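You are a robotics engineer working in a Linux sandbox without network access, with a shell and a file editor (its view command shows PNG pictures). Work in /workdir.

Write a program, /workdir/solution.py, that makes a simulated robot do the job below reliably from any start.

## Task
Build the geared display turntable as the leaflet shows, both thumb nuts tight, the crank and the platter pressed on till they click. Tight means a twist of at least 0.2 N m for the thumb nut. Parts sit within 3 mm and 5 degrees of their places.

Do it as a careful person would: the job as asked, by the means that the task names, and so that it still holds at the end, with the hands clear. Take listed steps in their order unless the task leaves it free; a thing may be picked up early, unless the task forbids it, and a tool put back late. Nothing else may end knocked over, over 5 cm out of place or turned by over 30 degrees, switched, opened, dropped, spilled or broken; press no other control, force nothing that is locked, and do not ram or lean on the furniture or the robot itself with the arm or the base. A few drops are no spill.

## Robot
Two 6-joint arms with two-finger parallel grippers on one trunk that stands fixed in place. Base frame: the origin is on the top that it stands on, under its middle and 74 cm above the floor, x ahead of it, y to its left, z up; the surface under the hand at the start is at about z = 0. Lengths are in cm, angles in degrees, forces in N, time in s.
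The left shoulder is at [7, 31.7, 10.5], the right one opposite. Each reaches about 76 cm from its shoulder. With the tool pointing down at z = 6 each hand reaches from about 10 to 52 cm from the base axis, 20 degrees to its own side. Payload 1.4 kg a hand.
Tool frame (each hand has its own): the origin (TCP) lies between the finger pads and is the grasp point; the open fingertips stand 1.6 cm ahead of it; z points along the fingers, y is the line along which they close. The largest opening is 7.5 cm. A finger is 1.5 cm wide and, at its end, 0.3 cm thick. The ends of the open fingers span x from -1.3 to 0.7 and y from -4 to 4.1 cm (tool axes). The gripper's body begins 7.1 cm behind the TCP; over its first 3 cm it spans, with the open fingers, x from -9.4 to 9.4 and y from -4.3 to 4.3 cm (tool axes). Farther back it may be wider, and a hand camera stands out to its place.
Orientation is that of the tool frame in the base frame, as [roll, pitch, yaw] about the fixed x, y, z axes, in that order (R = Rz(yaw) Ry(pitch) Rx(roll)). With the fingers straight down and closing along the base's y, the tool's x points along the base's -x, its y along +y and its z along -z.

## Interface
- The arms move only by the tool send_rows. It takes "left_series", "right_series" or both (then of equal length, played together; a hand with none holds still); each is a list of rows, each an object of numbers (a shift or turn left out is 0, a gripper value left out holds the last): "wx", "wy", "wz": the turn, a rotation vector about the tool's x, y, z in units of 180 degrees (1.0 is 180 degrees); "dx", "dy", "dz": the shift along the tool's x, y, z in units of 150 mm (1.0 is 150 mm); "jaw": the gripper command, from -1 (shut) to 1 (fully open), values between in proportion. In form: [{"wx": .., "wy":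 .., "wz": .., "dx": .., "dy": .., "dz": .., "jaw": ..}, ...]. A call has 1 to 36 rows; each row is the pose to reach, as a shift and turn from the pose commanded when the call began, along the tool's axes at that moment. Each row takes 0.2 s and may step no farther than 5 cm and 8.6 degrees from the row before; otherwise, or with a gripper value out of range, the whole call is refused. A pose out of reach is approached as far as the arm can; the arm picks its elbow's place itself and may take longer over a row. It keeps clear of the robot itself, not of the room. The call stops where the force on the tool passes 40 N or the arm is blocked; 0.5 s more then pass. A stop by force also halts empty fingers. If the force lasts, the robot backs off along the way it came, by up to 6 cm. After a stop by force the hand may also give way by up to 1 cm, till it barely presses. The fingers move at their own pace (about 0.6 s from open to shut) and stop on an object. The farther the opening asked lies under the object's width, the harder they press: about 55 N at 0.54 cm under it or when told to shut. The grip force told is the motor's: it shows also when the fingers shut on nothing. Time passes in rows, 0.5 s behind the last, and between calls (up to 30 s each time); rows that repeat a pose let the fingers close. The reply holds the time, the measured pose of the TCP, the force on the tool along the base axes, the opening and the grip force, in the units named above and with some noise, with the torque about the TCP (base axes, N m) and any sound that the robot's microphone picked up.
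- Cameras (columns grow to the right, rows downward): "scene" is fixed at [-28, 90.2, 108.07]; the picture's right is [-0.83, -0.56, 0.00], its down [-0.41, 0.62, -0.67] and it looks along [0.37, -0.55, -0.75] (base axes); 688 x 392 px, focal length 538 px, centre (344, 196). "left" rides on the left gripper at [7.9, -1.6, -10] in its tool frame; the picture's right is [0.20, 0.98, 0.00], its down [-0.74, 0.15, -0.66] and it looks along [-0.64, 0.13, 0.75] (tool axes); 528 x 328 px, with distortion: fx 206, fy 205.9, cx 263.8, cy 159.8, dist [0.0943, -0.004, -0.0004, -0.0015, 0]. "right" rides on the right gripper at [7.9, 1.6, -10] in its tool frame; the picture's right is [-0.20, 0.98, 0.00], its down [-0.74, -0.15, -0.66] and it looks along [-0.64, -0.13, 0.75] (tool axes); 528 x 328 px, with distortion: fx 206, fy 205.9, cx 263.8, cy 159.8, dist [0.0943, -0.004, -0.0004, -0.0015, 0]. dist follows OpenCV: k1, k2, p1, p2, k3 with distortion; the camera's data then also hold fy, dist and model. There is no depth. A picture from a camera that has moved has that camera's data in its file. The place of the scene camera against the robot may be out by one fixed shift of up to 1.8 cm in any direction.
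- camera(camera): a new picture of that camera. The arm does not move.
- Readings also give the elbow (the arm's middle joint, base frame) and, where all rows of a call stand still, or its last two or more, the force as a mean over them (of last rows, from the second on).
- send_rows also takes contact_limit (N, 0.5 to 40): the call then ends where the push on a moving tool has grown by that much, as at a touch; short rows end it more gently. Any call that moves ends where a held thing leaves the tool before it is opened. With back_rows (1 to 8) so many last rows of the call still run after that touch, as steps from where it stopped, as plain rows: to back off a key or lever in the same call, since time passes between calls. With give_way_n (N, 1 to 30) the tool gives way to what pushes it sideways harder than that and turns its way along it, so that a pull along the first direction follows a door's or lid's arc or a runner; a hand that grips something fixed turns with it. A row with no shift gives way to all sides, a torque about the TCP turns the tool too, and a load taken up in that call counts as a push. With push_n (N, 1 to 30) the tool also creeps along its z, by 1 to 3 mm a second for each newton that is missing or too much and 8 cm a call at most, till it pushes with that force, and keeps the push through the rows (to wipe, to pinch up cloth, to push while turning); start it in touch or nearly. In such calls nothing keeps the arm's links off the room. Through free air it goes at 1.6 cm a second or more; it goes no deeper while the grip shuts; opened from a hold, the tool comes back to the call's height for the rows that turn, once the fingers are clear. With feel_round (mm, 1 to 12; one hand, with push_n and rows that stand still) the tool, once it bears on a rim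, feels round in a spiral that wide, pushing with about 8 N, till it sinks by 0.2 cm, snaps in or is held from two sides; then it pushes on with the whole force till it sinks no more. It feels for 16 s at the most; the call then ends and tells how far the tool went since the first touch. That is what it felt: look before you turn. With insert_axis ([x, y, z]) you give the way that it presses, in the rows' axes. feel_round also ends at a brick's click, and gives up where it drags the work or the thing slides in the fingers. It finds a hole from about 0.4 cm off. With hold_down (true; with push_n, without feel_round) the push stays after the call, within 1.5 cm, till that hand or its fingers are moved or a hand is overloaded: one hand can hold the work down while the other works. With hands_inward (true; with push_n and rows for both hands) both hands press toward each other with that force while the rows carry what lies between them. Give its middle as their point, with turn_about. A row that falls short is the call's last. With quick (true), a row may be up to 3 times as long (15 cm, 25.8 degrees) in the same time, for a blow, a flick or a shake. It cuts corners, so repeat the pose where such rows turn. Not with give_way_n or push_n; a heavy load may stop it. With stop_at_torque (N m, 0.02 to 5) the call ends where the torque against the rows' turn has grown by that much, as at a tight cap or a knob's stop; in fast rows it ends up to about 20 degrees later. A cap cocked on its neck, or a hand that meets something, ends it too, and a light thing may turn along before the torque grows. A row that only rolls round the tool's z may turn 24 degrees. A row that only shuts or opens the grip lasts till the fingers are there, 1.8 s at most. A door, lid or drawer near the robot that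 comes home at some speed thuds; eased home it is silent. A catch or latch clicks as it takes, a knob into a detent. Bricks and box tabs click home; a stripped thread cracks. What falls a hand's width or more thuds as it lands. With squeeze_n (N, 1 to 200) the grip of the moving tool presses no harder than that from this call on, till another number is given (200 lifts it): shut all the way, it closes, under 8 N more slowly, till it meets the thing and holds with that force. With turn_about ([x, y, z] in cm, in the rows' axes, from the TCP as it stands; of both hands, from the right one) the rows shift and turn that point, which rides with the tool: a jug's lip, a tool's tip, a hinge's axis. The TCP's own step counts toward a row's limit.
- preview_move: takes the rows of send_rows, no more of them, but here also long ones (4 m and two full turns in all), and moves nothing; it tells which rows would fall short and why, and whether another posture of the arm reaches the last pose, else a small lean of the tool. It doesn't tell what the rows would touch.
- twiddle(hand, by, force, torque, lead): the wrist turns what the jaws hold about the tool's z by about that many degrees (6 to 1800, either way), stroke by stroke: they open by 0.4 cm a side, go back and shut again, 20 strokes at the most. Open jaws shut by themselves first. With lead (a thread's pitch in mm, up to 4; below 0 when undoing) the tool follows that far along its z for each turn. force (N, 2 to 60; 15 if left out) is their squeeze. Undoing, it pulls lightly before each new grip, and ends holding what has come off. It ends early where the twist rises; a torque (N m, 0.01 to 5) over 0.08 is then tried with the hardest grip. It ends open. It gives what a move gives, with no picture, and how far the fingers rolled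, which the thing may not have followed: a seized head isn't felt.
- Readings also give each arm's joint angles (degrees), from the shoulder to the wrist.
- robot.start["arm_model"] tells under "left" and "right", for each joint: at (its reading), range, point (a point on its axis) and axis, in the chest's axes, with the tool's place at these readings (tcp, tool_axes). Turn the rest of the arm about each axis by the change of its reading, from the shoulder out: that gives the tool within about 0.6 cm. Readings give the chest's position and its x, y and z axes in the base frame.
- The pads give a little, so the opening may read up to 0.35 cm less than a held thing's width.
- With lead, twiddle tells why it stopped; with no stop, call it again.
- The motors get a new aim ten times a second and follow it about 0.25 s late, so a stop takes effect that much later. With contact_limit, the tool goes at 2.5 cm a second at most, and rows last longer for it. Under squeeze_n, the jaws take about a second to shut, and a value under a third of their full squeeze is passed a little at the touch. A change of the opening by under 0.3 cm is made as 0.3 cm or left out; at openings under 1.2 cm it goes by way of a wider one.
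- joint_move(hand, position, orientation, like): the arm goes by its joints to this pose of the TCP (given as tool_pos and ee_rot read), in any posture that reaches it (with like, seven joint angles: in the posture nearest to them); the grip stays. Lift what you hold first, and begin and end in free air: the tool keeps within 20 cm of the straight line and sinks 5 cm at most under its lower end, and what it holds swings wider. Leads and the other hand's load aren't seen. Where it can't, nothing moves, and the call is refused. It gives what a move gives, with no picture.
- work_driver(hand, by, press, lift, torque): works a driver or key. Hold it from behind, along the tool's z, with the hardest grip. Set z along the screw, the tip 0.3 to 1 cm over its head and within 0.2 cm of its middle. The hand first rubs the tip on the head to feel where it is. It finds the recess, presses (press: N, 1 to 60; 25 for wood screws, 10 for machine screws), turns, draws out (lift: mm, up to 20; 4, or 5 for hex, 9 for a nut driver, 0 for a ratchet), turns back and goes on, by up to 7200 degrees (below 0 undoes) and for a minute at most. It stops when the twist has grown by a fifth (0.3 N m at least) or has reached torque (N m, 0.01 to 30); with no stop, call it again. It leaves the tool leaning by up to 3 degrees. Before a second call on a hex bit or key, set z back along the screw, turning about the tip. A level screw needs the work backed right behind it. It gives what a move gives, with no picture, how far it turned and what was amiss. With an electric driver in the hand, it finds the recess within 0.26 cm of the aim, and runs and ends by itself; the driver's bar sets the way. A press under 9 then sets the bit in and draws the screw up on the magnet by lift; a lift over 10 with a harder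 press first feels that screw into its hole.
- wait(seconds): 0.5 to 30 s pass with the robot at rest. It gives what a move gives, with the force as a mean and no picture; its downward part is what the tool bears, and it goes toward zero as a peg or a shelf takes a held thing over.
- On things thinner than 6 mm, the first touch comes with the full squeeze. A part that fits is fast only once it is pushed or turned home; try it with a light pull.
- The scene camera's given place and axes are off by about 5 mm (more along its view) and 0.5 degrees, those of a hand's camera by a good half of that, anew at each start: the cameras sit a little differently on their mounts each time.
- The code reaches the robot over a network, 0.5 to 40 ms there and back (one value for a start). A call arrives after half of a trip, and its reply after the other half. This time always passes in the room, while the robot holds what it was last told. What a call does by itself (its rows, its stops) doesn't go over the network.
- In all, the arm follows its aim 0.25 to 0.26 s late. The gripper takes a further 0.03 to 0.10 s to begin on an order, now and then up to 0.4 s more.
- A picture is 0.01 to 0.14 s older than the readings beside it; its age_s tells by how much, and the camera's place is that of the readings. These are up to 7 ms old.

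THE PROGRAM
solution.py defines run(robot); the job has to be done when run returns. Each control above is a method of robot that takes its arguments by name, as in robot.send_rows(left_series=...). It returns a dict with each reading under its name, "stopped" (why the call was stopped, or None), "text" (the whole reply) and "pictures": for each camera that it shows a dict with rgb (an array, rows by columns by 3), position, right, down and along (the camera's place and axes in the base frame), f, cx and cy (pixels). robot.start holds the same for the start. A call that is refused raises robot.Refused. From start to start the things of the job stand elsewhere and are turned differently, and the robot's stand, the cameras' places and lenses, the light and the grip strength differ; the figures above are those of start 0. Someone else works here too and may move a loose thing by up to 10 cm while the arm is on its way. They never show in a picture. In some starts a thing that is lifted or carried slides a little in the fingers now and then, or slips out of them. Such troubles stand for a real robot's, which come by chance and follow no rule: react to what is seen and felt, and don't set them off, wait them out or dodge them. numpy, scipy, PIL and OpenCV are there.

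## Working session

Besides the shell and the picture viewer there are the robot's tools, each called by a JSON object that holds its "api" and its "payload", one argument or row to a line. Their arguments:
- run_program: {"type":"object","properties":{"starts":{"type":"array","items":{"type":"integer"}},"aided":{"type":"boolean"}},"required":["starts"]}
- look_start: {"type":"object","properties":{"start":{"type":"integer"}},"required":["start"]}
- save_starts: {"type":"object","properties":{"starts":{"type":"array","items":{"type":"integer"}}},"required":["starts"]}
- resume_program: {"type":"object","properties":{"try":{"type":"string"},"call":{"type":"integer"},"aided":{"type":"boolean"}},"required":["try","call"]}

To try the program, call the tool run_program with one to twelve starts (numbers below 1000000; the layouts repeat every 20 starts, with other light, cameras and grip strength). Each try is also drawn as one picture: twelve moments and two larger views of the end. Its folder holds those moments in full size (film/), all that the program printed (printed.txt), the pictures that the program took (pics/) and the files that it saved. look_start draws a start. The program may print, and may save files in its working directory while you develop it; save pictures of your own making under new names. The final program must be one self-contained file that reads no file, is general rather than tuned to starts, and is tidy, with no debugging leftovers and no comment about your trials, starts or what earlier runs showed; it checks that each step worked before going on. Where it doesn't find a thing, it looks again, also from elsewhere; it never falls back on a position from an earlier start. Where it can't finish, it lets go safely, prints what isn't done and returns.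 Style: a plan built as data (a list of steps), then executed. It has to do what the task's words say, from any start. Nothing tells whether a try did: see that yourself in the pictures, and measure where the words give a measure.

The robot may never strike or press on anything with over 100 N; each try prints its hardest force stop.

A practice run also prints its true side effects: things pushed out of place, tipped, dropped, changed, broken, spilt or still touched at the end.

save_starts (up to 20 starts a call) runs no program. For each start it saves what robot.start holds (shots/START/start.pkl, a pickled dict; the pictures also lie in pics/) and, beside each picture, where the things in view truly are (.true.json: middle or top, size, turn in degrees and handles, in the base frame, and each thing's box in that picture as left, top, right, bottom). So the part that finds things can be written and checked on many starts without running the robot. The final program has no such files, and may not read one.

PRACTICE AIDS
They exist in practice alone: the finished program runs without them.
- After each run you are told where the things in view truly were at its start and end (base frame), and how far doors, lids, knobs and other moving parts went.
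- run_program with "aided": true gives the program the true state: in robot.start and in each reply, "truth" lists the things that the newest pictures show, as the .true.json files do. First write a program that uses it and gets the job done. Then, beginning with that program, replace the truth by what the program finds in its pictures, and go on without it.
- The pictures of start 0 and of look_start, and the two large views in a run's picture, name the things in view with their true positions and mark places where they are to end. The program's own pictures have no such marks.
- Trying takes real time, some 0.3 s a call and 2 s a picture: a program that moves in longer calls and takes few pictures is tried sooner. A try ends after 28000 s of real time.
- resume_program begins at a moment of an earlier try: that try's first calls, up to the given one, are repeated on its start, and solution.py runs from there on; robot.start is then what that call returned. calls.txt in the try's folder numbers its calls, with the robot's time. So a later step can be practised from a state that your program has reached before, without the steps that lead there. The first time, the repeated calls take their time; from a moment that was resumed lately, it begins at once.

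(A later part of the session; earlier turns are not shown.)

```bash
cd /workdir; cat src/e_kit.py src/f_belief.py
```

```text
# ---------------------------------------------------------------- the kit, as the leaflet draws it

RED_X, YELLOW_X, BLUE_X, STUD_X = -4.5, -0.5, 3.5, 8.8      # along the base
PLATE_TOP, FOOT_TOP, BUSH_TOP, STUD_TOP = 1.0, 1.7, 2.3, 5.6
TRAY_FLOOR = 0.5
AXLE_TOP, BRIDGE_SEAT = 5.3, 4.2
RACK_PLACES = [(x, -6.2, 0.8) for x in (-1, 3, 7)]
PEGS = [(-7.2, 4), (-0.5, 4), (7, 4), (-3.8, -1.4), (3, -1.4)]
BRIDGE_REST = (0, -7.2, 1.4)


def base_solids():
    solids = [block((-10.8, 10.8), (-4.8, 4.8), (0.3, PLATE_TOP), 'flank', top='plate', trust=(1, 0.4))]
    for x, colour in ((RED_X, 'red'), (YELLOW_X, 'yellow'), (BLUE_X, 'blue')):
        solids += [Cylinder(1.12, PLATE_TOP, PLATE_TOP + 0.01, colour, (x, 0), trust=(1, 0, 0)),
                   Cylinder(0.68, PLATE_TOP, BUSH_TOP - 0.02, 'brass', (x, 0), trust=(1, 1, 0.5)),
                   bore(0.32, BUSH_TOP - 0.02, (x, 0), 0.3)]
    corners = np.arange(6) * np.pi / 3
    for x in (-STUD_X, STUD_X):
        solids += [prism(np.c_[x + 0.97 * np.cos(corners), 0.97 * np.sin(corners)], PLATE_TOP, FOOT_TOP,
                         'steel', 'bright', trust=(0.5, 0), step=0.25),
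                   Cylinder(0.29, FOOT_TOP, STUD_TOP - 0.02, 'steel', (x, 0), trust=(0.7, 0.7, 0))]
    return solids


def tray_solids(x, y):
    walls = [((-x, x), (-y, 0.3 - y)), ((-x, x), (y - 0.3, y)), ((-x, 0.3 - x), (-y, y)), ((x - 0.3, x), (-y, y))]
    return [block((-x, x), (-y, y), (0, TRAY_FLOOR), 'tray', trust=(0, 1), step=0.7)] + \
        [block(*wall, (0, 0.9), 'tray', trust=(1, 0), step=0.7) for wall in walls]


def pinion(z0, z1, colour):
    return Wheel(14, 1.55, 1.15, (0.21, 0.40), z0, z1, 'dark ' + colour, colour)


def wheel(z0, z1, colour):
    return Wheel(26, 2.75, 2.35, (0.23, 0.38), z0, z1, 'dark ' + colour, colour, phase=0.5)


def shaft(z0, z1, colour):
    return [Cylinder(0.58, z0, z1, 'dark ' + colour, top=colour, trust=(1, 1, 0.3)), bore(0.29, z1)]


def hub(radius, z1, paint):
    return Cylinder(radius, 0, z1, paint, trust=(0.3, 0.3, 0.3))


Spot = namedtuple('Spot', 'colour height radius')


class Kind:
    """A sort of part, with its origin under its middle.

    grip is its width between the fingers and the height of their tips; spot is the disc of colour that gives it away.
    """

    def __init__(self, name, side, solids, grip, spot=None):
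        self.name, self.side, self.spot = name, side, spot
        self.width, self.grasp = grip[0], UP * grip[1]
        self.body = Body(name, solids)
        self.plain = Body(name, [s.toothless(0.5) if isinstance(s, Wheel) else s for s in solids])
        self.wheels = [s for s in solids if isinstance(s, Wheel)]
        self.height = max(s.corners()[:, 2].max() for s in solids)


AXLE = Kind('axle', 'left', [Cylinder(0.295, 0.03, 4.28, 'steel', top='bright')], (0.6, 2.6))
DOUBLE_GEAR = Kind('double gear', 'left', [
    wheel(0, 0.8, 'yellow'), pinion(0.8, 1.7, 'yellow'), Cylinder(0.55, 1.7, 1.8, 'yellow', trust=(0, 0, 0)),
    bore(0.29, 1.8)], (3.05, 0.9), Spot('yellow', 0.6, 2.6))
SMALL_GEAR = Kind('small gear', 'left', [pinion(0, 0.77, 'red'), *shaft(0.77, 3.76, 'red')], (1.2, 2.0), Spot('red', 0.6, 1.4))
TALL_GEAR = Kind('tall gear', 'left', [hub(0.6, 0.95, 'dark blue'), wheel(0.95, 1.7, 'blue'), *shaft(1.7, 4.98, 'blue')],
                 (1.2, 3.0), Spot('blue', 1.4, 2.6))
SPACER = Kind('spacer', 'left', [Cylinder(0.78, 0, 2.48, 'black', top='soot'), bore(0.32, 2.48)],
              (1.6, 1.35), Spot('black', 1.25, 0.9))
BRIDGE = Kind('bridge', 'right', [
    block((-10, 10), (-1.32, 1.32), (0, 0.5), 'sheet', top='bright', trust=(1, 0.4)),
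    *(bore(0.33, 0.5, (x, 0)) for x in (-STUD_X, YELLOW_X, STUD_X)), *(bore(0.63, 0.5, (x, 0)) for x in (RED_X, BLUE_X))],
    (2.6, -0.15))
BRIDGE_GRASPS = [((-2.4, 0, -0.3), 0), ((-4.5, 0, -0.3), 1), ((0, 0, -0.1), 2), ((2.4, 0, -0.1), 5)]    # each with its drawback
NUT = Kind('thumb nut', 'right', [hub(0.7, 0.55, 'brass'), Cylinder(1.27, 0.55, 1.4, 'brass', top='dark brass'),
                                  bore(0.28, 1.4, trust=0.3)],
           (2.55, 0.45), Spot('yellow', 1.0, 1.3))
CRANK = Kind('crank', 'right', [hub(0.93, 0.38, 'dark red'), Cylinder(1.78, 0.38, 1.2, 'red'),
                                Cylinder(0.4, 1.5, 2.75, 'black', (-1.2, 0))], (3.6, 0.3), Spot('red', 0.9, 1.8))
PLATTER = Kind('platter', 'right', [
    hub(0.9, 1.0, 'white'), Cylinder(4.0, 1.0, 1.5, 'white'), Cylinder(0.69, 1.5, 3.6, 'knob', trust=(0.6, 0.6, 0))],
    (1.4, 1.9), Spot('white', 1.3, 4.0))
CRANK.plain = Body('crank', CRANK.body.solids[:2])

BASE = [Body('base', base_solids())]
GEAR_TRAY = [Body('gear tray', tray_solids(11.07, 9.57), by_tint=True),
             Body('rack', [block((-2.42, 8.42), (-7, -5.4), (TRAY_FLOOR, 1.9), 'rack', top='bright', trust=(1, 0.5))]),
             Body('pegs', [Cylinder(0.22, TRAY_FLOOR, 1.8, 'rack', at, trust=(0, 0, 0)) for at in PEGS])]
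PLATTER_TRAY = [Body('platter tray', tray_solids(12.07, 10.57), by_tint=True),
                Body('posts', [Cylinder(0.55, TRAY_FLOOR, 1.3, 'tray', at, trust=(0, 0, 0)) for at in ((-7, 5.5), (5.5, 4))]
                     + [block((x - 0.5, x + 0.5), (-9.1, -5.3), (TRAY_FLOOR, 1.4), 'tray', trust=(0, 0)) for x in (-6.5, 6.5)])]


# ---------------------------------------------------------------- the robot's own shape

TIPS = np.array([0.0, 0.0, 1.6])
FINGER_SECTIONS = [(1.6, 0.66, -0.41, 0.0, 0.27), (0.4, 0.70, -1.53, 0.0, 0.465), (-1.13, 0.71, -2.88, 0.08, 0.73),
                   (-3.0, 0.73, -4.57, 0.19, 1.485), (-4.6, 0.74, -5.61, 0.2, 2.14)]   # z, two x, inner and outer y


def finger(side):
    rings = [[(near, side * inner, z), (near, side * outer, z), (far, side * outer, z), (far, side * inner, z)]
             for z, near, far, inner, outer in FINGER_SECTIONS]
    lengthwise, tip = [(i, i + 4, 1) for i in range(4)], [(i, (i + 1) % 4, 1) for i in range(4)]
    solids = [Hull(a + b, 'finger', edges=lengthwise + (tip if k == 0 else []), step=0.15)
              for k, (a, b) in enumerate(zip(rings, rings[1:]))]
    return Body('finger %d' % side, solids + [block((-6.5, 0.9), sorted((0, side * 2.9)), (-7, -4.6), 'finger', trust=(0, 0))])


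def finger_points():
    z, near, far, _, outer = np.array(FINGER_SECTIONS[::-1] + [(1.6, 0.66, -0.41, 0.0, 0.27)]).T
    points = []
    for level in (1.6, 1.1, 0.5, -0.2, -1.1, -2, -3, -4.6):
        a, b, y = (np.interp(level, z, v) for v in (near, far, outer))
        points += [(x, y, level) for x in np.linspace(a, b, int((a - b) / 0.8) + 2)] + [(a, 0, level), (b, 0, level)]
    return np.array(points)


FINGERS = {side: finger(side) for side in (-1, 1)}
FINGER_POINTS = finger_points()
PALM = Body('palm', [block((-9.4, 0.9), (-6.5, 6.5), (-11, -6.3), 'finger', trust=(0, 0)),
                     block((-8, -1), (-3.5, 3.5), (-24, -11), 'finger', trust=(0, 0))])
HAND_BALLS = np.array([(x, y, -8.6, 2.0) for x in (-7.4, -4.2, -1) for y in (-3.6, 0, 3.6)]
                      + [(x, y, -11, 2.6) for x in (3, 7.3) for y in (-1.4, 1.4)]
                      + [(-4.5, 0, -13, 3.8), (6.5, 0, -13.5, 3.2)])      # x, y, z and radius in the tool's frame
MAST = Body('mast', [Cylinder(5.5, 0, 7, 'unknown', trust=(0, 0, 0)), Cylinder(3, 7, 150, 'unknown', trust=(0, 0, 0))])


def hand_bodies(T, width):
    return [FINGERS[side].at(T @ pose((0, side * width / 2, 0))) for side in (-1, 1)] + [PALM.at(T)]


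# ---------------------------------------------------------------- where things truly are

class Belief:
    """Kalman filter over what the arms' readings miss and where the base and trays stand."""

    def __init__(self):
        self.x, self.P = np.zeros(0), np.zeros((0, 0))

    def add(self, mean, deviation):
        mean, deviation = np.broadcast_arrays(mean, deviation)
        self.x, self.P = np.r_[self.x, mean], block_diag(self.P, np.diag(deviation ** 2.0))
        return slice(len(self.x) - len(mean), len(self.x))

    def reset(self, where, mean, covariance):
        self.x[where], self.P[where], self.P[:, where] = mean, 0, 0
        self.P[where, where] = covariance

    def loosen(self, where, deviation):
        self.P[where, where] += np.diag(np.square(deviation))

    def fade(self, where, keep, deviation):
        self.x[where] *= keep
        self.P[where] *= keep[:, None]
        self.P[:, where] *= keep
        self.loosen(where, deviation * np.sqrt(1 - keep ** 2))

    def update(self, observe, noise):
        """observe() gives the miss of a measurement and its slope at the present state."""
        prior = self.x.copy()
        for _ in range(3):
            miss, H = observe()
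            gain = self.P @ H.T @ np.linalg.inv(H @ self.P @ H.T + noise)
            self.x[:] = prior + gain @ (miss + H @ (self.x - prior))
        rest = np.eye(len(prior)) - gain @ H
        self.P = rest @ self.P @ rest.T + gain @ noise @ gain.T


class Fixture:
    """The base or a tray: it stands level on the table."""

    def __init__(self, belief, bodies):
        self.belief, self.shapes, self.name = belief, bodies, bodies[0].name
        self.size = bodies[0].solids[0].corners().max(0)[:2]
        self.state, self.known = belief.add(0.0, np.ones(3)), False

    @property
    def T(self):
        x, y, yaw = self.belief.x[self.state]
        return pose((x, y, 0), yawed(yaw))

    def bodies(self):
        return [shape.at(self.T) for shape in self.shapes]

    def covers(self, point, margin=0.0):
        own = (np.asarray(point)[..., :2] - self.T[:2, 3]) @ self.T[:2, :2]
        return (abs(own) - self.size).max(-1) < margin

    def may_have_moved(self, shift, degrees):
        self.belief.loosen(self.state, (shift, shift, degrees))


class Part:
    """A loose part; it rides on a fixture or in a hand. amends is what the latest pictures add to the hand's pose."""

    amends = np.eye(4)

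    def __init__(self, name, kind):
        self.name, self.kind, self.carrier, self.local = name, kind, None, np.eye(4)
        self.fitted, self.grip = False, None
        self.grasped, self.share = np.eye(4), 0.0       # how it last surely lay in the fingers, and how well that fitted

    @property
    def T(self):
        return self.amends @ self.carrier.T @ self.local

    def put(self, T, carrier=None):
        self.carrier = carrier or self.carrier
        self.local, self.amends = inverse(self.carrier.T) @ T, np.eye(4)

    def body(self, T=None):
        return self.kind.body.at(self.T if T is None else T, self.name)


class Hand(Arm):
    """An arm in true coordinates: its readings are corrected by the belief."""

    PLAY = 0.12         # degrees that a joint lies off for no known reason
    LOAD = (-4, 0, -14)

    def __init__(self, link, side, belief):
        self.belief, self.flank, self.way_back = belief, np.zeros(6), []
        super().__init__(link, side)
        self.lens = View(link.reading['pictures'][side])
        self.told_mount = inverse(self.chain.tool(self.q)) @ self.lens.told
        self.offsets = belief.add(0.0, np.array([1.6, 1.5, 1.5, 2.2, 2.2, 2.5]))
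        self.sag = belief.add(np.array([0, 0.4, 0.6, 0.2, 0.2, 0]), np.array([0.01, 0.4, 0.6, 0.4, 0.3, 0.01]))
        self.backlash = belief.add(np.array([0.14, 0, 0, 0.05, 0.05, 0.08]), np.array([0.06, 0.04, 0.04, 0.1, 0.1, 0.1]))
        self.play = belief.add(0.0, np.full(6, self.PLAY))
        self.mounting = belief.add(0.0, np.r_[[0.3] * 3, [0.3 * DEG] * 3])
        self.pictured, self.gains = self.q.copy(), np.ones(3)

    def read(self):
        before = self.q
        super().read()
        self.flank = np.clip(self.flank + (self.q - before) / 0.15, -1, 1)

    def holds(self, kind):
        return -0.6 < self.width - kind.width < 0.3

    def lever(self, q):
        return -self.chain.jacobian(q, self.LOAD)[1][2] / DEG / 30

    def true_joints(self, q):
        x = self.belief.x
        return q + x[self.offsets] + x[self.sag] * self.lever(q) - x[self.backlash] * self.flank + x[self.play]

    def tool(self, q):
        return self.chain.tool(self.true_joints(q))

    def room(self, q):
        """Degrees left to the nearest joint limit, as read or in truth."""
        return min(self.chain.room(q), self.chain.room(self.true_joints(q)))

    @property
    def T(self):
        return self.tool(self.q)

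    @property
    def mount(self):
        return nudged(self.told_mount, self.belief.x[self.mounting])

    def joints_for(self, T, near=None):
        """The readings at which the tool is truly at T, or None."""
        if near is None:
            out = bearing(T[:3, 3] - 4.5 * T[:3, 0] - 18 * T[:3, 2] - self.shoulder)
            sign = np.sign(self.chain.axes[0, 2])
            near = np.array([sign * out, 25, 74, 75, 90, sign * wrapped(out - bearing(T[:3, 1]) + 90)])
        true = self.chain.solve(T, near)
        if true is None:
            return None
        q = 2 * true - self.true_joints(true)
        return q + true - self.true_joints(q)

    def camera(self, fixture):
        """The camera's pose, and its twist against a fixture per unit of each state."""
        T, J = self.chain.jacobian(self.true_joints(self.q), self.mount[:3, 3])
        camera, H = T @ self.mount, np.zeros((6, len(self.belief.x)))
        H[:, self.offsets] = H[:, self.play] = J
        H[:, self.sag], H[:, self.backlash] = J * self.lever(self.q), -J * self.flank
        H[:, self.mounting] = np.kron(np.eye(2), T[:3, :3])
        H[:, fixture.state] = -np.c_[np.eye(6)[:, :2], np.r_[np.cross(UP, camera[:3, 3] - fixture.T[:3, 3]), UP] * DEG]
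        return camera, H

    def picture(self):
        view = View(self.link.call('camera', camera=self.side)['pictures'][self.side])
        moved = abs(self.q - self.pictured)
        self.belief.fade(self.play, 0.98 * np.exp(-moved / 3 - moved.max() / 15), self.PLAY)
        self.pictured = self.q.copy()
        view.T, view.hand, view.width = self.T @ self.mount, self, self.width
        view.balance(self.gains)
        return view

    def shell(self, *postures):
        """The whole arm in these postures: as it truly is, and as the robot's own guard takes it to be."""
        return [np.vstack([np.vstack([b.fingers[::5] + (0, 0, 0, 0.4), *b[1:]])
                           for b in (self.balls(q, [FULL_OPENING], told) for q in postures)]) for told in (False, True)]

    def keeps_off(self, q, shell):
        """The room, beyond what is needed, between this arm and the other's shell."""
        return min(apart(own, other) - need for own, other, need in zip(self.shell(q), shell, (1.5, 4.8)))

    def balls(self, q, widths, told=False):
        """Balls (x, y, z, radius) that cover the fingers at these openings, the hand, the wrist and the arm."""
        T, joints, _ = self.chain.links(q if told else self.true_joints(q))
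        fingers = np.vstack([(FINGER_POINTS + (0, width / 2, 0)) * (1, side, 1) for side in (-1, 1) for width in widths])
        foot = np.r_[joints[0, :2], 4]

        def along(a, b, radius):
            return np.c_[np.linspace(a, b, int(norm(b - a) / 4) + 2), np.full(int(norm(b - a) / 4) + 2, radius)]

        return Balls(np.c_[apply(T, fingers), np.zeros(len(fingers))], np.c_[apply(T, HAND_BALLS[:, :3]), HAND_BALLS[:, 3]],
                     np.vstack([along(joints[3], joints[4], 4), along(joints[4], joints[5], 4), along(joints[2], joints[3], 4.5)]),
                     np.vstack([along(foot, joints[1], 4.5), along(joints[1], joints[2], 3.3)]))


Balls = namedtuple('Balls', 'fingers hand forearm upper_arm')


def apart(a, b):
    return (norm(a[:, None, :3] - b[:, :3]) - a[:, 3:] - b[:, 3]).min()
```

```bash
cd /workdir; cat src/g_motion.py src/h_seeing.py
```

```text
# ---------------------------------------------------------------- moving about

SAFE_HEIGHT = 13.5


def attitude(heading, pitch=0.0):
    """Fingers down, the camera looking toward heading; pitch swings the fingers that way too."""
    return yawed(heading) @ turn((0, -pitch * DEG, 0)) @ DOWN


def raised(T, height=SAFE_HEIGHT):
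    return shifted(T, UP * max(0.0, height - T[2, 3]))


class Table:
    """The two hands and all that is known to stand around them."""

    def __init__(self, robot):
        self.link, self.belief = Link(robot), Belief()
        self.hands = {side: Hand(self.link, side, self.belief) for side in ('left', 'right')}
        self.base = Fixture(self.belief, BASE)
        self.trays = {'left': Fixture(self.belief, GEAR_TRAY), 'right': Fixture(self.belief, PLATTER_TRAY)}
        self.fixtures = [*self.trays.values(), self.base]
        self.parts = []

    def other(self, hand):
        return self.hands['left' if hand.side == 'right' else 'right']

    def standing(self, but=None):
        """The bodies of everything on the table."""
        return [body for fixture in self.fixtures if fixture.known for body in fixture.bodies()] + \
            [part.body() for part in self.parts if isinstance(part.carrier, Fixture) and part is not but]

    def leaflet(self):
        """The leaflet leans back somewhere behind the trays; this is the nearest that it can be."""
        edges = [apply(f.T, f.shapes[0].solids[0].corners())[:, 0].max() for f in self.fixtures if f.known]
        return max(edges + [39.0]) + 1.5

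    def surroundings(self, hand, but=None):
        """A function that tells how far the fingers, and the rest of the arm, stay clear at given joints."""
        things, wall = self.standing(but) + [MAST], self.leaflet()

        def clearance(q, *widths):
            balls = hand.balls(q, widths)
            near = np.vstack([balls.fingers, balls.hand, balls.forearm])
            room = near[:, 2].copy()
            for body in things:
                if (norm(near[:, :3] - apply(body.T, body.middle)) - near[:, 3]).min() < body.reach + 2:
                    room = np.minimum(room, body.distance(near[:, :3]))
            room = np.minimum(room, (wall + 0.45 * near[:, 2] - near[:, 0]) * 0.91) - near[:, 3]
            count = len(balls.fingers)
            return room[:count].min(), min(room[count:].min(), apart(balls.hand, balls.upper_arm))

        return clearance

    def line(self, hand, T, step=2.0, start=None):
        """Joint readings along the straight way of the tool to T."""
        q = hand.q if start is None else start
        origin = hand.tool(q)
        way = gap(T, origin)
        count = int(max(norm(way[:3]) / step, norm(way[3:]) / DEG / 6)) + 1
        path = []
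        for k in range(1, count + 1):
            q = hand.joints_for(nudged(origin, way * k / count), q)
            if q is None or hand.chain.room(q) < -1:
                raise Trouble('the %s hand cannot reach there' % hand.side)
            path.append(q)
        return path

    def swing(self, hand, start, goal, step=3.0):
        """Joint readings from start to goal that never dip below the straight way's height."""
        heights = hand.tool(start)[2, 3], hand.tool(goal)[2, 3]
        length = max(norm(hand.tool(start)[:3, 3] - hand.tool(goal)[:3, 3]) / step, abs(goal - start).max() / 6.5)
        path = []
        for share in np.linspace(0, 1, int(length * 1.3) + 3)[1:]:
            share -= 0.3 * np.sin(2 * np.pi * share) / (2 * np.pi)
            q = start + (goal - start) * share
            T, height = hand.tool(q), np.interp(share, (0, 1), heights)
            higher = hand.joints_for(raised(T, height), q) if T[2, 3] < height - 0.3 else q
            path.append(q if higher is None else higher)
        return path

    def above(self, hand, T, near=None):
        """Joint readings at a safe height over T, or None; the fingers swing outward if the arm is short."""
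        axis = unit(np.cross(T[:3, 3] - hand.shoulder, UP))
        for swing, need in ((0, 4), (7, 4), (14, 4), (21, 2), (0, 0), (10, 0)):
            q = hand.joints_for(nudged(raised(T), np.r_[0, 0, 0, axis * swing * DEG]), near)
            if q is not None and hand.room(q) > need:
                return q
        return None

    def lift_off(self, hand):
        """Joint readings that take the hand up to a safe height."""
        if hand.T[2, 3] > SAFE_HEIGHT - 0.5:
            return [hand.q]
        high = self.above(hand, hand.T, hand.q)
        if high is None:
            raise Trouble('the %s hand cannot rise from there' % hand.side)
        return self.line(hand, hand.tool(high))

    def route(self, hand, T):
        """Up, across and down again to T."""
        up, goal = self.lift_off(hand), self.above(hand, T)
        if goal is None:
            raise Trouble('the %s hand cannot reach there' % hand.side)
        return up + self.swing(hand, up[-1], goal) + self.line(hand, T, start=goal)

    @staticmethod
    def move(hand, path, **options):
        hand.must(hand.follow(path, **options))

    def rise(self, hand, height, **options):
        self.move(hand, self.line(hand, shifted(hand.T, UP * height), min(0.7, height / 2)), **options)

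    def withdraw(self):
        """A hand that was posted close to the other one goes back the way it came."""
        for hand in self.hands.values():
            way, hand.way_back = hand.way_back, []
            if way:
                self.move(hand, way)

    def ready(self, hand):
        self.withdraw()
        if hand.astray:
            self.move(hand, self.lift_off(hand))
            hand.find_aim()

    def go(self, hand, T, **options):
        """Takes the hand to T; the other one makes way first if it has to."""
        self.ready(hand)
        way, other = self.route(hand, T), self.other(hand)
        shell = other.shell(other.q)
        if min(hand.keeps_off(q, shell) for q in way) < 1:
            self.park(other)
        self.move(hand, way, **options)

    def park(self, hand):
        self.ready(hand)
        side = np.sign(hand.shoulder[1])
        T = pose((25, 43 * side, SAFE_HEIGHT), attitude(33 * side, 12))
        if norm(gap(T, hand.T)) > 3:
            self.move(hand, self.route(hand, T))


# ---------------------------------------------------------------- finding things

CELL = 0.5
GROUND = np.stack(np.meshgrid(np.arange(0, 52, CELL), np.arange(-56, 62, CELL), [0.8], indexing='ij'), -1)[:, :, 0]
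WOOD = COLOUR[PAINT['wood']]


def from_above(view):
    """The table's colours on the ground grid, and how much each cell's is worth."""
    points = GROUND.reshape(-1, 3)
    seen = view.shows(points).reshape(GROUND.shape[:2])
    seen = cv2.erode(seen.astype(np.uint8), np.ones((5, 5)), borderValue=1)
    return sample(view.rgb, view.project(GROUND)), seen * np.clip((55 - norm(GROUND - view.eye)) / 25, 0, 1) ** 2


def white_balance(views):
    """Gains that give the table, which fills most of the pictures, its usual hue."""
    colours = np.vstack([rgb[(worth > 0.3) & (GROUND[..., 0] < 42)] for rgb, worth in map(from_above, views)])
    colours = colours[(colours.max(1) < 245) & (colours.max(1) > 70)]
    warmth = colours[:, 0] / colours[:, 2].clip(1)
    wood = colours[warmth > np.percentile(warmth, 40)]
    gains = np.median(WOOD / wood.clip(1) * (wood.sum(1) / WOOD.sum())[:, None], 0)
    return gains / gains.mean()


def ground_map(views):
    """Per cell: how unlike wood it is, how dark, how red and how blue; and how well it was seen."""
    total, weight = 0, 0
    for rgb, worth in map(from_above, views):
        if not worth.any():
            continue
        hue, light = tint(rgb), rgb.sum(-1)
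        warmth = hue[..., 0] - hue[..., 2]
        burnt = np.clip((rgb.max(-1) - 235) / 20, 0, 1)
        unlike = np.clip((np.maximum(72 - 45 * burnt - warmth, warmth - 170)) / 40, 0, 1)
        woody = (worth * (1 - unlike) + 1e-4).astype(np.float32)
        usual = cv2.GaussianBlur(light * woody, (0, 0), 12) / cv2.GaussianBlur(woody, (0, 0), 12)
        marks = [unlike, np.clip((0.8 - light / usual) / 0.25, 0, 1) * unlike,
                 np.clip((hue[..., 0] - hue[..., 1] - 90) / 90, 0, 1), np.clip((-warmth - 70) / 90, 0, 1)]
        total, weight = total + np.stack(marks, -1) * worth[..., None], weight + worth
    return (total / (weight[..., None] + 1e-6)).astype(np.float32), np.clip(weight * 4, 0, 1).astype(np.float32)


def ground_places(marks, seen, fixture, allowed, count=2):
    """The likeliest (x, y, yaw) of a fixture on the ground map."""
    offsets = np.stack(np.meshgrid(*[np.arange(-17, 17.1, CELL)] * 2, [0], indexing='ij'), -1)[:, :, 0]
    is_base, found = fixture.name == 'base', []

    def mean(image, mask):
        return cv2.filter2D(image * seen, -1, (mask / mask.sum()).astype(np.float32), borderType=cv2.BORDER_CONSTANT)

    for yaw in np.arange(0, 360 if is_base else 180, 4):
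        own = (offsets @ yawed(yaw))[..., :2]
        out = (abs(own) - fixture.size).max(-1)
        inside, rim, outside = out < -0.4, (out < -0.4) & (out > -2.5), (out > 0.4) & (out < 2)
        if is_base:
            score = mean(marks[..., 1] - 0.3, rim) + mean(0.6 - marks[..., 1], outside) + mean(marks[..., 0] - 0.5, inside)
            for x, k in ((RED_X, 2), (BLUE_X, 3)):
                score += np.clip(mean(marks[..., k] - marks[..., 5 - k], norm(own - (x, 0)) < 1.7), -0.1, 0.1)
        else:
            light = marks[..., 0] - marks[..., 1] * (1 - marks[..., 2] - marks[..., 3])
            score = mean(light - 0.5, rim) + mean(0.5 - light, outside) + mean(light - 0.5, inside)
        score[~allowed] = -9
        k = np.unravel_index(score.argmax(), score.shape)
        found.append((score[k], np.r_[GROUND[k][:2], yaw]))
    places = []
    for score, place in sorted(found, key=lambda f: -f[0]):
        if all(norm(place[:2] - p[:2]) > 4 or abs(wrapped(place[2] - p[2], 360 if is_base else 180)) > 25 for _, p in places):
            places.append((score, place))
    return places[:count]


def likeness(colour, rgb):
    """0 to 1: how much each pixel looks like a paint."""
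    hue, light = tint(rgb), rgb.sum(-1)
    red, warmth = hue[..., 0] - hue[..., 1], hue[..., 0] - hue[..., 2]
    usual = np.median(light)
    measure = {'red': (red - 100) / 90, 'blue': (-warmth - 70) / 90,
               'yellow': np.minimum(hue[..., 1] - hue[..., 2] - 85, 170 - red) / 60,
               'black': np.minimum((0.5 - light / usual) / 0.15, (90 - abs(warmth)) / 40),
               'white': (light / usual - 0.6) * np.clip((130 - abs(warmth)) / 70, 0, 1)}
    return np.clip(measure[colour], 0, 1)


def spots(spot, views, around, floor, count=6):
    """Places within 24 cm of around where the pictures agree on a disc of that colour and size, the best first."""
    steps = np.arange(-24, 24.1, 0.25)
    grid = np.stack(np.meshgrid(around[0] + steps, around[1] + steps, [floor + spot.height], indexing='ij'), -1)[:, :, 0]
    radius = np.hypot(*np.meshgrid(*[np.arange(-20, 21) * 0.25] * 2))
    inside = (radius < spot.radius - 0.1) & (radius > spot.radius - 1.3)
    outside = (radius > spot.radius + 0.15) & (radius < spot.radius + 0.8)
    kernel = (inside / inside.sum() - outside / outside.sum()).astype(np.float32)
    total, weight = 0, 0.15
    for view in views:
        coarse = view.shows(grid[::4, ::4].reshape(-1, 3)).reshape(grid[::4, ::4].shape[:2])
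        seen = cv2.resize(cv2.erode(coarse.astype(np.float32), np.ones((2, 2))), grid.shape[1::-1])
        like = sample(likeness(spot.colour, view.rgb).astype(np.float32), view.project(grid))
        worth = seen * np.minimum(1, 25 / norm(grid - view.eye)) ** 2
        total, weight = total + like * worth, weight + worth
    score = cv2.filter2D((total / weight).astype(np.float32), -1, kernel)
    peaks = np.argwhere((score == cv2.dilate(score, np.ones((7, 7)))) & (score > 0.04))
    return [grid[i, j, :2] for i, j in sorted(peaks, key=lambda k: -score[tuple(k)])[:count]]


def turned_to_match(part, T, views, around):
    """T turned about its z so that the part's teeth, or its handle, lie as the pictures show them."""
    kind = part.kind
    if kind is CRANK:
        turns = [T @ pose(rotation=yawed(a)) for a in range(0, 360, 10)]
        handle = kind.body.solids[-1]
        levels = [(*handle.at, z) for z in np.linspace(handle.z0 + 0.2, handle.z1 - 0.1, 4)]
        return min(turns, key=lambda U: sum((sample(v.rgb, v.project(apply(U, levels))).max(-1)).sum() for v in views))
    angles, yaws = np.arange(0, 360, 1.5) * DEG, np.arange(-90, 90, 0.25) * DEG
    agreement = -1e-3 * abs(yaws)
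    for toothed in kind.wheels:
        radius, teeth, wave = np.mean(toothed.radii), 2 * np.pi / toothed.pitch, 0
        ring = apply(T, np.c_[radius * np.cos(angles), radius * np.sin(angles), np.full(len(angles), toothed.z1 + 0.02)])
        for view in views:
            seen = view.shows(ring, around + [kind.plain.at(T)])
            if seen.sum() > 20:
                vivid = np.ptp(sample(view.rgb, view.project(ring[seen])), axis=-1)
                wave = wave + (vivid - vivid.mean()) @ np.exp(1j * teeth * (angles[seen] - toothed.first))
        agreement = agreement + np.cos(teeth * yaws - np.angle(wave)) * (wave != 0)
    return T @ pose(rotation=yawed(yaws[agreement.argmax()] / DEG))


class Eyes(Table):
    """Finds the base, the trays and the parts with the hands' cameras."""

    NOISE = np.diag(np.r_[[0.025] * 3, [0.07 * DEG] * 3] ** 2)

    def with_hands(self, view, hand):
        other, to_camera = self.other(hand), inverse(hand.mount)
        view.riding = hand_bodies(to_camera, hand.width) + \
            [part.body(to_camera @ part.local) for part in self.parts if part.carrier is hand]
        view.passing = hand_bodies(other.T, other.width) + [part.body() for part in self.parts if part.carrier is other]
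        return view

    def snap(self, hand):
        view = self.with_hands(hand.picture(), hand)
        view.anchor = None
        return view

    def marks(self, fixture):
        """What places a camera against a fixture: its own edges and those of the parts fitted to it."""
        return fixture.bodies() + [part.body() for part in self.parts if part.fitted and part.carrier is fixture]

    def look(self, hand, fixture):
        """A picture whose camera is placed by the fixture in it; view.anchor is None if that failed."""
        view = self.snap(hand)
        for search in (False, True):
            view.T, H = hand.camera(fixture)
            spread = H @ self.belief.P @ H.T + self.NOISE
            if search:
                wide = spread_of((0.8, 0.8, 0.3), (0.7, 0.7, 4), lever=view.eye - fixture.T[:3, 3])
                spread = spread + wide @ wide.T
            if self.anchor(view, fixture, np.linalg.cholesky(spread), enough=0.72 + search):
                break
        return view

    def anchor(self, view, fixture, root, enough=2.0):
        """Fits the camera to a fixture and tells the belief."""
        start = view.T
        fit = Fitter([view], self.standing(), root, marks=self.marks(fixture)).run(3, enough)
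        if fit.share < 0.5 or fit.found < 22:
            view.T = start
            return False
        relative = inverse(fixture.T) @ fit.T
        noise = np.linalg.inv(fit.certainty * (1 if fixture is self.base else 0.15) + np.diag(np.r_[[1 / 20] * 3, [1.0] * 3] ** 2)) + self.NOISE

        def observe():
            camera, H = view.hand.camera(fixture)
            return gap(fixture.T @ relative, camera), H

        miss, H = observe()
        if miss @ np.linalg.solve(H @ self.belief.P @ H.T + noise, miss) > 40:
            fixture.may_have_moved(1.0, 5.0)
            self.belief.loosen(view.hand.play, np.full(6, 0.2))
        self.belief.update(observe, noise)
        H = observe()[1]
        view.anchor, view.relative, view.doubt = fixture, relative, H @ self.belief.P @ H.T + self.NOISE
        view.T = fixture.T @ relative
        return True

    def fit_mount(self, hand, views):
        """Finds where the camera truly sits from the fingers in its pictures."""
        own = [copy.copy(view) for view in views]
        for view in own:
            view.T, view.riding, view.passing = hand.told_mount, [], []
        fingers = Body('fingers', [s.moved((0, side * views[0].width / 2, 0)) for side in (-1, 1) for s in FINGERS[side].solids])
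        fit = Fitter(own, [PALM], spread_of(0.3, 0.25, lever=-hand.told_mount[:3, 3]), body=fingers).run(3)
        if fit.share > 0.5:
            self.belief.reset(hand.mounting, gap(inverse(fit.T) @ hand.told_mount, hand.told_mount),
                              np.diag(np.r_[[0.04] * 3, [0.15 * DEG] * 3] ** 2))

    def sweep(self, hand):
        """Pictures of the hand's half of the table."""
        side, views = np.sign(hand.shoulder[1]), []
        for x, y, heading in ((27, 31, 0), (25, 33, 70), (27, 39, -70), (25, 25, -80), (24, 14, -30), (24, 9, -85)):
            self.go(hand, pose((x, side * y, 16), attitude(side * heading, 5)), opening=FULL_OPENING)
            views.append(self.snap(hand))
        self.park(hand)
        return views

    def viewpoint(self, hand, target, heading, pitch, distance, pixel=(0, -0.27)):
        """The tool's pose that puts target at a place in the picture (in focal lengths from its centre)."""
        R = attitude(heading, pitch)
        eye = np.asarray(target) - distance * R @ hand.mount[:3, :3] @ unit((*pixel, 1))
        return pose(eye - R @ hand.mount[:3, 3], R)

    def visit(self, hand, target, swings=(0, 50, -50)):
        """Takes the camera to see target from several sides; yields at each."""
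        for swing in swings:
            for distance, pitch, less in itertools.product((29, 26, 23), (8, 20, 32), (1, 0.5)):
                T = self.viewpoint(hand, target, bearing(target - hand.shoulder) + swing * less, pitch, distance)
                q = hand.joints_for(T)
                if q is not None and hand.chain.room(q) > 3 and T[2, 3] > 11 and \
                        min(self.surroundings(hand)(q, FULL_OPENING)) > 2.5:
                    self.go(hand, T, opening=FULL_OPENING)
                    yield
                    break

    def settle_on(self, view, fixture, places):
        """Takes the first of some rough places for a fixture that bears a close fit."""
        start, fits = view.T, []
        for place in places:
            view.T, T = start, pose((*place[:2], 0), yawed(place[2]))
            marks = [shape.at(T) for shape in fixture.shapes]
            fit = Fitter([view], marks, spread_of((0.7, 0.7, 1.2), 2.5, lever=view.eye - T[:3, 3]), marks=marks).run(3)
            fits.append((fit.found * fit.share, fit, place))
        _, fit, place = max(fits, key=lambda f: f[0])
        view.T = start
        if fit.share < 0.58 or fit.found < 40:
            return False
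        self.belief.reset(fixture.state, place, np.diag([25.0, 25.0, 100.0]))
        view.T, fixture.known = fit.T, True
        return self.anchor(view, fixture, spread_of(0.5, 1.5), enough=0)

    def free_ground(self, fixture, side=0):
        allowed = (GROUND[..., 0] > 8) & (GROUND[..., 0] < 42) & (GROUND[..., 1] * side >= 0)
        for other in self.fixtures:
            if other.known and other is not fixture:
                allowed &= ~other.covers(GROUND, 2)
        return allowed

    def find_fixture(self, hand, fixture, views):
        """Picks a fixture out of overview pictures and studies it from several sides."""
        side = 0 if fixture is self.base else hand.shoulder[1]
        allowed, fixture.known = self.free_ground(fixture, side), False
        overview = ground_map(views)
        for _ in range(3):
            rough = ground_places(*overview, fixture, allowed)[0][1]
            studied, near = [], allowed & (norm(GROUND[..., :2] - rough[:2]) < 7)
            allowed = allowed & ~near
            for _ in self.visit(hand, np.r_[rough[:2], 1]):
                if fixture.known:
                    view = self.look(hand, fixture)
                else:
                    view = self.snap(hand)
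                    places = [p for _, p in ground_places(*ground_map([view]), fixture, near)]
                    if fixture is not self.trays['right']:
                        places += [p + (0, 0, 180) for p in places]
                    self.settle_on(view, fixture, places)
                studied.append(view)
            if fixture.known:
                return [view for view in studied if view.anchor]
        raise Trouble('the %s was not found' % fixture.name)

    def fit_part(self, part, views, T, root, thorough=True, slip=None):
        """Fits a part to pictures; thorough also searches around T and for the way it is turned."""
        around = self.standing(but=part)
        if thorough and (part.kind.wheels or part.kind is CRANK):
            rough = Fitter(views, around, root, body=part.kind.plain.at(T, part.name), slip=slip).run(2).T
            T = turned_to_match(part, rough, views, around)
            root = np.linalg.cholesky(root @ root.T + np.diag([0, 0, 0, 0, 0, (3 * DEG) ** 2]))
            return Fitter(views, around, root, body=part.body(T), slip=slip).run(0)
        return Fitter(views, around, root, body=part.body(T), slip=slip).run(3, 2.0 if thorough else 0.6)

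    def floor_at(self, point):
        if any(tray.covers(point, -0.2) for tray in self.trays.values()):
            return TRAY_FLOOR
        return PLATE_TOP if self.base.covers(point, -0.2) else 0.0

    def find_part(self, part, views):
        """Looks for a standing part in these pictures; tells whether it was found."""
        kind, tray = part.kind, self.trays[part.kind.side]
        if kind is BRIDGE:
            guesses = [tray.T @ pose(rotation=yawed(a)) @ pose(BRIDGE_REST, yawed(b)) for a in (0, 180) for b in (0, 180)]
            root = spread_of((0.25, 0.2, 0.1), (0.5, 0.3, 0.7), tray.T[:3, :3])
        else:
            taken = [other.T[:2, 3] for other in self.parts if other is not part and isinstance(other.carrier, Fixture)]
            places = [p for p in spots(kind.spot, views, tray.T[:3, 3], TRAY_FLOOR, 8)
                      if all(norm(p - q) > 1.3 for q in taken) and p[0] < self.leaflet() + 6 and not self.base.covers(p, -3)]
            guesses = [pose((*p, self.floor_at(p))) for p in places[:4]]
            root = spread_of((0.35, 0.35, 0.12), (3, 3, 0.5))
        best, most = None, 0
        for T in guesses:
            fits = [self.fit_part(part, [view], T, root) for view in views]
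            worth = sum(max(0, fit.share - 0.5) * min(fit.found, 45) for fit in fits)
            if worth > most:
                best, most = max(fits, key=lambda fit: (fit.share - 0.4) * min(fit.found, 45)), worth
            if most > 14 and kind is not BRIDGE:
                break
        if most < 4:
            return False
        part.put(best.T, tray)
        return True

    def survey(self):
        """Finds the base, the trays and the parts."""
        for hand in self.hands.values():
            self.park(hand)
        sweeps = {side: self.sweep(hand) for side, hand in self.hands.items()}
        for side, hand in self.hands.items():
            hand.gains = white_balance(sweeps[side])
            for view in sweeps[side]:
                view.balance(hand.gains)
            self.fit_mount(hand, sweeps[side][::2])
        for side, hand in self.hands.items():
            if self.base.known:
                for _ in self.visit(hand, self.base.T[:3, 3] + UP):
                    self.look(hand, self.base)
            else:
                self.find_fixture(hand, self.base, sweeps['left'] + sweeps['right'])
            studied = self.find_fixture(hand, self.trays[side], sweeps[side])
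            self.park(hand)
            for view in studied:
                view.T = view.anchor.T @ view.relative
            for part in self.parts:
                if part.kind.side == side and part.kind is not AXLE:
                    self.find_part(part, studied)
        if any(part.kind is BRIDGE and part.local[1, 3] > 0 for part in self.parts):
            self.belief.x[self.trays['right'].state][2] += 180
            for part in self.parts:
                if part.carrier is self.trays['right']:
                    part.local = pose(rotation=yawed(180)) @ part.local
        for part, place in zip([p for p in self.parts if p.kind is AXLE], RACK_PLACES):
            part.carrier, part.local = self.trays['left'], pose(place)
```

```bash
cd /workdir; cat src/i_handling.py
```

```text
# ---------------------------------------------------------------- picking and placing

PAD = np.array([0.1, 0.0, 1.6])     # where a gripped part's axis leaves the fingertips
RISE = 5.5      # from this far above, the hand comes straight down to a grip or a seat
Grip = namedtuple('Grip', 'hand point pitch taking placing')


def grasp_pose(point, T, heading, pitch):
    """The tool's pose with its fingertips at a point of a part that stands at T."""
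    R = attitude(heading - bearing(T[:3, 0]), pitch)
    return T @ pose(point + UP * 0.5 * abs(np.sin(pitch * DEG)) - R @ PAD, R)


def levelled(T):
    return pose(T[:3, 3], yawed(bearing(T[:3, 0])))


def opening_for(kind):
    return kind.width + 1.4


class Handling(Eyes):
    """Takes parts from the trays and brings them onto their seats."""

    def ease(self, hand, part, tool, clearance, spare=0, rise=RISE):
        """How well the hand can work at this pose and rise from it: 6 at best, -inf if it cannot."""
        low = hand.joints_for(tool)
        room = 0 if low is None else min(hand.room(low), hand.chain.range[5, 1] - abs(low[5]) - spare)
        over = hand.joints_for(shifted(tool, UP * rise), low) if room > 1 else None
        high = self.above(hand, tool, low) if over is not None and hand.room(over) > 0.5 else None
        if high is None:
            return -np.inf
        fingers, rest = clearance(low, opening_for(part.kind), part.kind.width)
        rest = min(rest, clearance(high, opening_for(part.kind))[1])
        if fingers < 0.05 or rest < 0.4:
            return -np.inf
        return min(fingers, 0.5) * 5 + min(rest, 1.5) + min(room, 12) / 6 - max(0, 4 - room)

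    def best_heading(self, hand, part, T, point, pitch, choices, spare=0):
        """The worth of the best of some (heading, cost) for a grip on a part at T, and that heading."""
        clearance, best = self.surroundings(hand, but=part), (-np.inf, 0.0)
        for heading, cost in sorted(choices, key=lambda choice: choice[1]):
            if best[0] > 6 - cost:
                break
            best = max(best, (self.ease(hand, part, grasp_pose(point, T, heading, pitch), clearance, spare) - cost, heading))
        return best

    def round_grip(self, hand, part, start, seat, pitch):
        def around(T):
            return [(bearing(T[:3, 3] - hand.shoulder) + swing, abs(swing) / 150) for swing in range(-105, 106, 15)]

        point = part.kind.grasp
        placing = self.best_heading(hand, part, seat, point, pitch, around(seat), 15 * bool(part.kind.wheels))
        taking = self.best_heading(hand, part, start, point, pitch, around(start)) if np.isfinite(placing[0]) else placing
        return taking[0] + placing[0], Grip(hand, point, pitch, taking[1], placing[1])

    def bridge_grip(self, hand, part, start, seat, pitch):
        """The bridge is gripped across; the fingers may come a little askew and square it as they shut."""
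        options = []
        for way, (point, drawback) in itertools.product((0, 180), BRIDGE_GRASPS):
            placing = self.best_heading(hand, part, seat, point, pitch, [(bearing(seat[:3, 0]) + way, drawback)])
            skews = [(bearing(start[:3, 0]) + way + skew, abs(skew) / 6) for skew in range(-12, 13, 4)]
            taking = self.best_heading(hand, part, start, point, pitch, skews) if np.isfinite(placing[0]) else placing
            options.append((taking[0] + placing[0], Grip(hand, point, pitch, taking[1], placing[1])))
        return max(options, key=lambda option: option[0])

    def plan_grip(self, part, start, seat, pitches=(0, 10, 20, 30, -10, 40)):
        """The best grip that serves both to take the part at start and to seat it, and its worth."""
        choose = self.bridge_grip if part.kind is BRIDGE else self.round_grip
        best = (-np.inf, None)
        for pitch in pitches:
            if best[0] > 10.5 - abs(pitch) / 12:
                break
            for hand in self.hands.values():
                worth, grip = choose(hand, part, start, seat, pitch)
                best = max(best, (worth - abs(pitch) / 12, grip), key=lambda option: option[0])
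        return best

    def upright(self, part):
        return part.T if lean(part.T) > 2.5 else levelled(part.T)

    def refit_standing(self, hand, part, spread, thorough):
        """Looks at a standing part from the hand; tells whether it is where it was thought to be."""
        view = self.look(hand, part.carrier)
        T = part.T
        root = spread_of((spread, spread, 0.12), (2.5, 2.5, 2.5 if part.kind.wheels or part.kind is BRIDGE else 0.5))
        if part.kind is AXLE:
            root = spread_of((spread / 2, spread / 2, 0.1), (1, 1, 0.5))
        fit = self.fit_part(part, [view], T, root, thorough)
        if fit.share < 0.5 or fit.found < 14:
            return False
        part.put(hand.T @ hand.mount @ inverse(view.T) @ fit.T)
        return True

    def pick(self, part, grip):
        hand, opening = grip.hand, opening_for(part.kind)

        def tool(lift=0.0):
            T = self.upright(part)
            return shifted(grasp_pose(grip.point, T, grip.taking, grip.pitch), T[:3, 2] * lift)

        above = part.kind.height - grip.point[2] + 1.2
        self.go(hand, tool(min(RISE, above + 2.5)), opening=opening + 2)
        if not self.refit_standing(hand, part, 0.4, True):
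            raise Trouble('the %s is not where it was' % part.name)
        self.move(hand, self.line(hand, tool(above), 1.0), opening=opening)
        self.refit_standing(hand, part, 0.15, False)
        self.move(hand, self.line(hand, tool(), 0.6))
        self.refit_standing(hand, part, 0.1, False)
        hand.settle(hand.joints_for(tool(), hand.q), TIPS, across=0.06, height=0.08)
        local = inverse(hand.T) @ part.T
        hand.send([hand.aim] * 3, opening=0)
        if not hand.holds(part.kind):
            raise Trouble('the fingers missed the %s' % part.name)
        up = part.T[:3, 2]
        part.carrier, part.grip = hand, grip
        part.local = part.grasped = self.between_pads(part, local)
        self.move(hand, self.line(hand, shifted(hand.T, up * 1.8), 0.3), learn=False, rest=0)

    @staticmethod
    def between_pads(part, local):
        """A part's pose in the tool's frame once the pads have centred and squared it."""
        grasp = apply(local, part.grip.point)
        R = turn(np.cross(local[:3, 2], unit(local[:3, 2] * (1, 0, 1)))) @ local[:3, :3]
        if part.kind is BRIDGE:
            R = turn(np.cross(R[:, 0], unit(R[:, 0] * (1, 0, 1)))) @ R
        return pose(grasp * (1, 0, 1) - R @ part.grip.point, R)

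    def post(self, watcher, part, target, busy):
        """Takes the free hand to where its camera best complements the working one."""
        worker = self.other(watcher)
        busy = worker.shell(*busy)
        clearance, around = self.surroundings(watcher), self.standing()
        own = target - (worker.T @ worker.mount)[:3, 3]

        def blur(sight, share=1.0):
            known = 1e-6 * np.eye(3)
            for way, weight in ((own, 2.0), (sight, share)):
                sideways = unit(np.cross(way, UP))
                upward = np.cross(sideways, unit(way))
                known = known + weight / (way @ way) * (np.outer(sideways, sideways) + 0.12 * np.outer(upward, upward))
            return (np.diag(np.linalg.inv(known)) @ (1, 1, 0.1)) ** 0.5

        outward, options = bearing(target - watcher.shoulder), []
        for swing, pitch, distance, across in itertools.product(range(-75, 76, 25), (5, 20, 35, 50), (18, 22, 26, 31, 36), (-0.7, 0, 0.7)):
            T = self.viewpoint(watcher, target, outward + swing, pitch, distance, (across, -0.25))
            if T[2, 3] > 6 and apart(np.c_[apply(T, HAND_BALLS[:, :3]), HAND_BALLS[:, 3]], busy[0]) > 2:
                options.append((blur(target - (T @ watcher.mount)[:3, 3]) * (1 + abs(swing) / 600), T))
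        view, chosen, least = self.with_hands(copy.copy(watcher.lens), watcher), None, np.inf
        view.passing = [body for body in view.passing if body.name != part.name]
        for hope, T in sorted(options, key=lambda o: o[0]):
            if hope > least:
                break
            q = watcher.joints_for(T)
            if q is None or watcher.chain.room(q) < 3 or min(clearance(q, watcher.width)) < 2 or watcher.keeps_off(q, busy) < 0.5:
                continue
            view.T = T @ watcher.mount
            edges = apply(part.T, part.body().outline(view.eye)[0])
            plate = apply(self.base.T, self.base.shapes[0].outline(view.eye)[0])
            share = view.shows(edges[::3]).mean() * view.shows(np.array([target]), around).mean()
            value = blur(target - view.eye, share ** 2 * min(1, view.shows(plate[::5]).mean() / 0.7) ** 2 + 1e-3)
            if value < least:
                try:
                    way = self.route(watcher, T)
                except Trouble:
                    continue
                if all(watcher.keeps_off(q, busy) > 0 for q in way):
                    chosen, least = way, value
        if chosen:
            back = chosen[-2::-1] + [watcher.q]
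            self.move(watcher, chosen)
            watcher.way_back = back

    def stereo(self, hands):
        views = [view for view in [self.look(hand, self.base) for hand in hands] if view.anchor]
        if not views:
            raise Trouble('the base is not where it was')
        for view in views:
            view.T = self.base.T @ view.relative
            self.with_hands(view, view.hand)
        return views

    @staticmethod
    def doubt_at(view, point, depth):
        """The covariance of where a view places a thing at point; its distance is the least sure."""
        carry, sight = carried(point - view.eye), np.r_[unit(point - view.eye), 0, 0, 0]
        return carry @ view.doubt @ carry.T + depth ** 2 * np.outer(sight, sight)

    def refit_held(self, hand, part, views, sure):
        """Finds where the part is over the base; it lies in the fingers as it did, unless it fits clearly better otherwise."""
        tool = views[-1].T @ inverse(hand.mount) if views[-1].hand is hand else hand.T
        T = tool @ self.between_pads(part, part.grasped)
        axes = np.c_[np.cross(tool[:3, 1], T[:3, 2]), tool[:3, 1], T[:3, 2]]
        lever = T[:3, 3] - apply(tool, (0, 0, 1))
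        spin = 0.5 if part.kind is BRIDGE else 2.0
        own = self.doubt_at(views[-1], T[:3, 3], 0.15)
        both = own + self.doubt_at(views[0], T[:3, 3], 0.3)

        def attempt(slide, pivot, thorough):
            root = spread_of((slide, 0.035, 1.3 * slide), (0.55, pivot, spin), axes, lever)
            return self.fit_part(part, views, T, root, thorough, None if views[0].hand is hand else np.linalg.cholesky(both))

        fit = attempt(0.07, 1.0, False) if sure else attempt(0.2, 1.5, True)
        if fit.share < max(0.6, part.share - 0.08):
            slid = attempt(0.4, 5.0, True)
            if slid.share > fit.share + 0.05:
                fit, sure = slid, False
        if fit.share < 0.4 or fit.found < 14:
            if not sure:
                raise Trouble('the %s is not seen in the fingers' % part.name)
            return
        part.local, part.share = inverse(tool) @ fit.T, fit.share
        part.amends = nudged(fit.T, own @ np.linalg.solve(both, fit.slip)) @ inverse(hand.T @ part.local)
        if not sure:
            part.grasped = part.local

    def meshed(self, part, T):
        """T turned the least that lets the part's teeth pass between those of its neighbour."""
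        for other in self.parts:
            if other.fitted and other.kind is DOUBLE_GEAR and part.kind.wheels:
                own = part.kind.wheels[0]
                mate = next(w for w in other.kind.wheels if w.pitch != own.pitch)
                toward = bearing(other.T[:3, 3] - T[:3, 3]) * DEG
                places = [(angle - bearing(U[:3, 0]) * DEG - w.first) / w.pitch
                          for angle, U, w in ((toward, T, own), (toward + np.pi, other.T, mate))]
                return T @ pose(rotation=turn(UP * wrapped(sum(places) - 0.5, 1.0) * own.pitch))
        return T

    def refit_fitted(self, part, views):
        """Finds how a part on the base leans and is turned just now."""
        play = 0.3 if part.kind in (BRIDGE, SPACER, NUT) else 1.3
        root = spread_of((0.03, 0.03, 0.05), (play, play, 0.2 if part.kind is BRIDGE else 2))
        fit = self.fit_part(part, views, part.T, root, thorough=False)
        if fit.share > 0.55 and fit.found > 14:
            part.put(fit.T)

    def lined_up(self, part, spot):
        """Where the held part should be for its origin to lie at a spot of the base."""
        T, goal = part.T, self.base.T @ pose(spot)
        if part.kind is BRIDGE:
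            return goal
        return self.meshed(part, pose(goal[:3, 3], turn(np.cross(T[:3, 2], UP)) @ T[:3, :3]))

    def joints_to(self, part, spot):
        hand = part.carrier
        goal = hand.joints_for(self.lined_up(part, spot) @ inverse(part.T) @ hand.T, hand.q)
        if goal is None:
            raise Trouble('the %s cannot be brought to its place' % part.name)
        return goal

    def hover(self, part, spot, hole, height, across):
        """Brings the part to that height on the arc that leads through spot; tells whether it was there already."""
        hand, point = part.carrier, apply(part.local, hole)
        goal = self.joints_to(part, spot)
        goal[SHOULDER] += height / hand.chain.jacobian(goal, point)[1][2, SHOULDER]
        way, before = gap(hand.tool(goal), hand.T), hand.q
        if norm(way[:3]) > 0.4 or norm(way[3:]) > 2 * DEG:
            self.move(hand, self.line(hand, hand.tool(goal), 0.5))
        hand.settle(goal, point, across, spin=0.3 if part.kind is BRIDGE else 0.8 if part.kind.wheels else 4.0)
        return before is hand.q

    def watch(self, part, sure=True):
        """Looks at the held part over the base with both cameras."""
        if not part.carrier.holds(part.kind):
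            raise Trouble('the %s has left the fingers' % part.name)
        views = self.stereo([self.other(part.carrier), part.carrier])
        self.refit_held(part.carrier, part, views, sure)
        return views

    def sink(self, part, spot, force):
        """Lowers the held part along its pin to a spot; tells whether it got there."""
        hand = part.carrier
        if part.T[2, 3] - spot[2] > 0.4:
            goal = hand.tool(self.joints_to(part, spot + UP * 0.2))
            self.move(hand, self.line(hand, goal, 0.2), learn=False)
        return hand.bear_down(TIPS, part.T[2, 3] - spot[2], force)

    def plan_strokes(self, part, last):
        """The hand, pitch and falling headings of the longest clear stroke about a nut."""
        best = (-np.inf,)
        for hand, pitch in itertools.product((last, self.other(last)), (10, 20, 30)):
            cost = 40 * (hand is not last) + pitch
            if best[0] >= 180 - cost:
                continue
            clearance, T = self.surroundings(hand, but=part), levelled(part.T)
            headings = bearing(T[:3, 3] - hand.shoulder) + np.arange(114, -115, -6)
            eases = [self.ease(hand, part, grasp_pose(NUT.grasp, T, heading, pitch), clearance, rise=3) for heading in headings]
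            for count in range(31, 7, -1):
                spans = np.lib.stride_tricks.sliding_window_view(eases, count).min(1)
                if spans.max() > 3.5:
                    first = (spans - 0.01 * abs(np.arange(len(spans)) - len(spans) // 2)).argmax()
                    best = max(best, (6 * (count - 1) - cost, hand, pitch, headings[first:first + count]), key=lambda b: b[0])
                    break
        if len(best) == 1:
            raise Trouble('no hand can turn the %s' % part.name)
        return best[1:]
```

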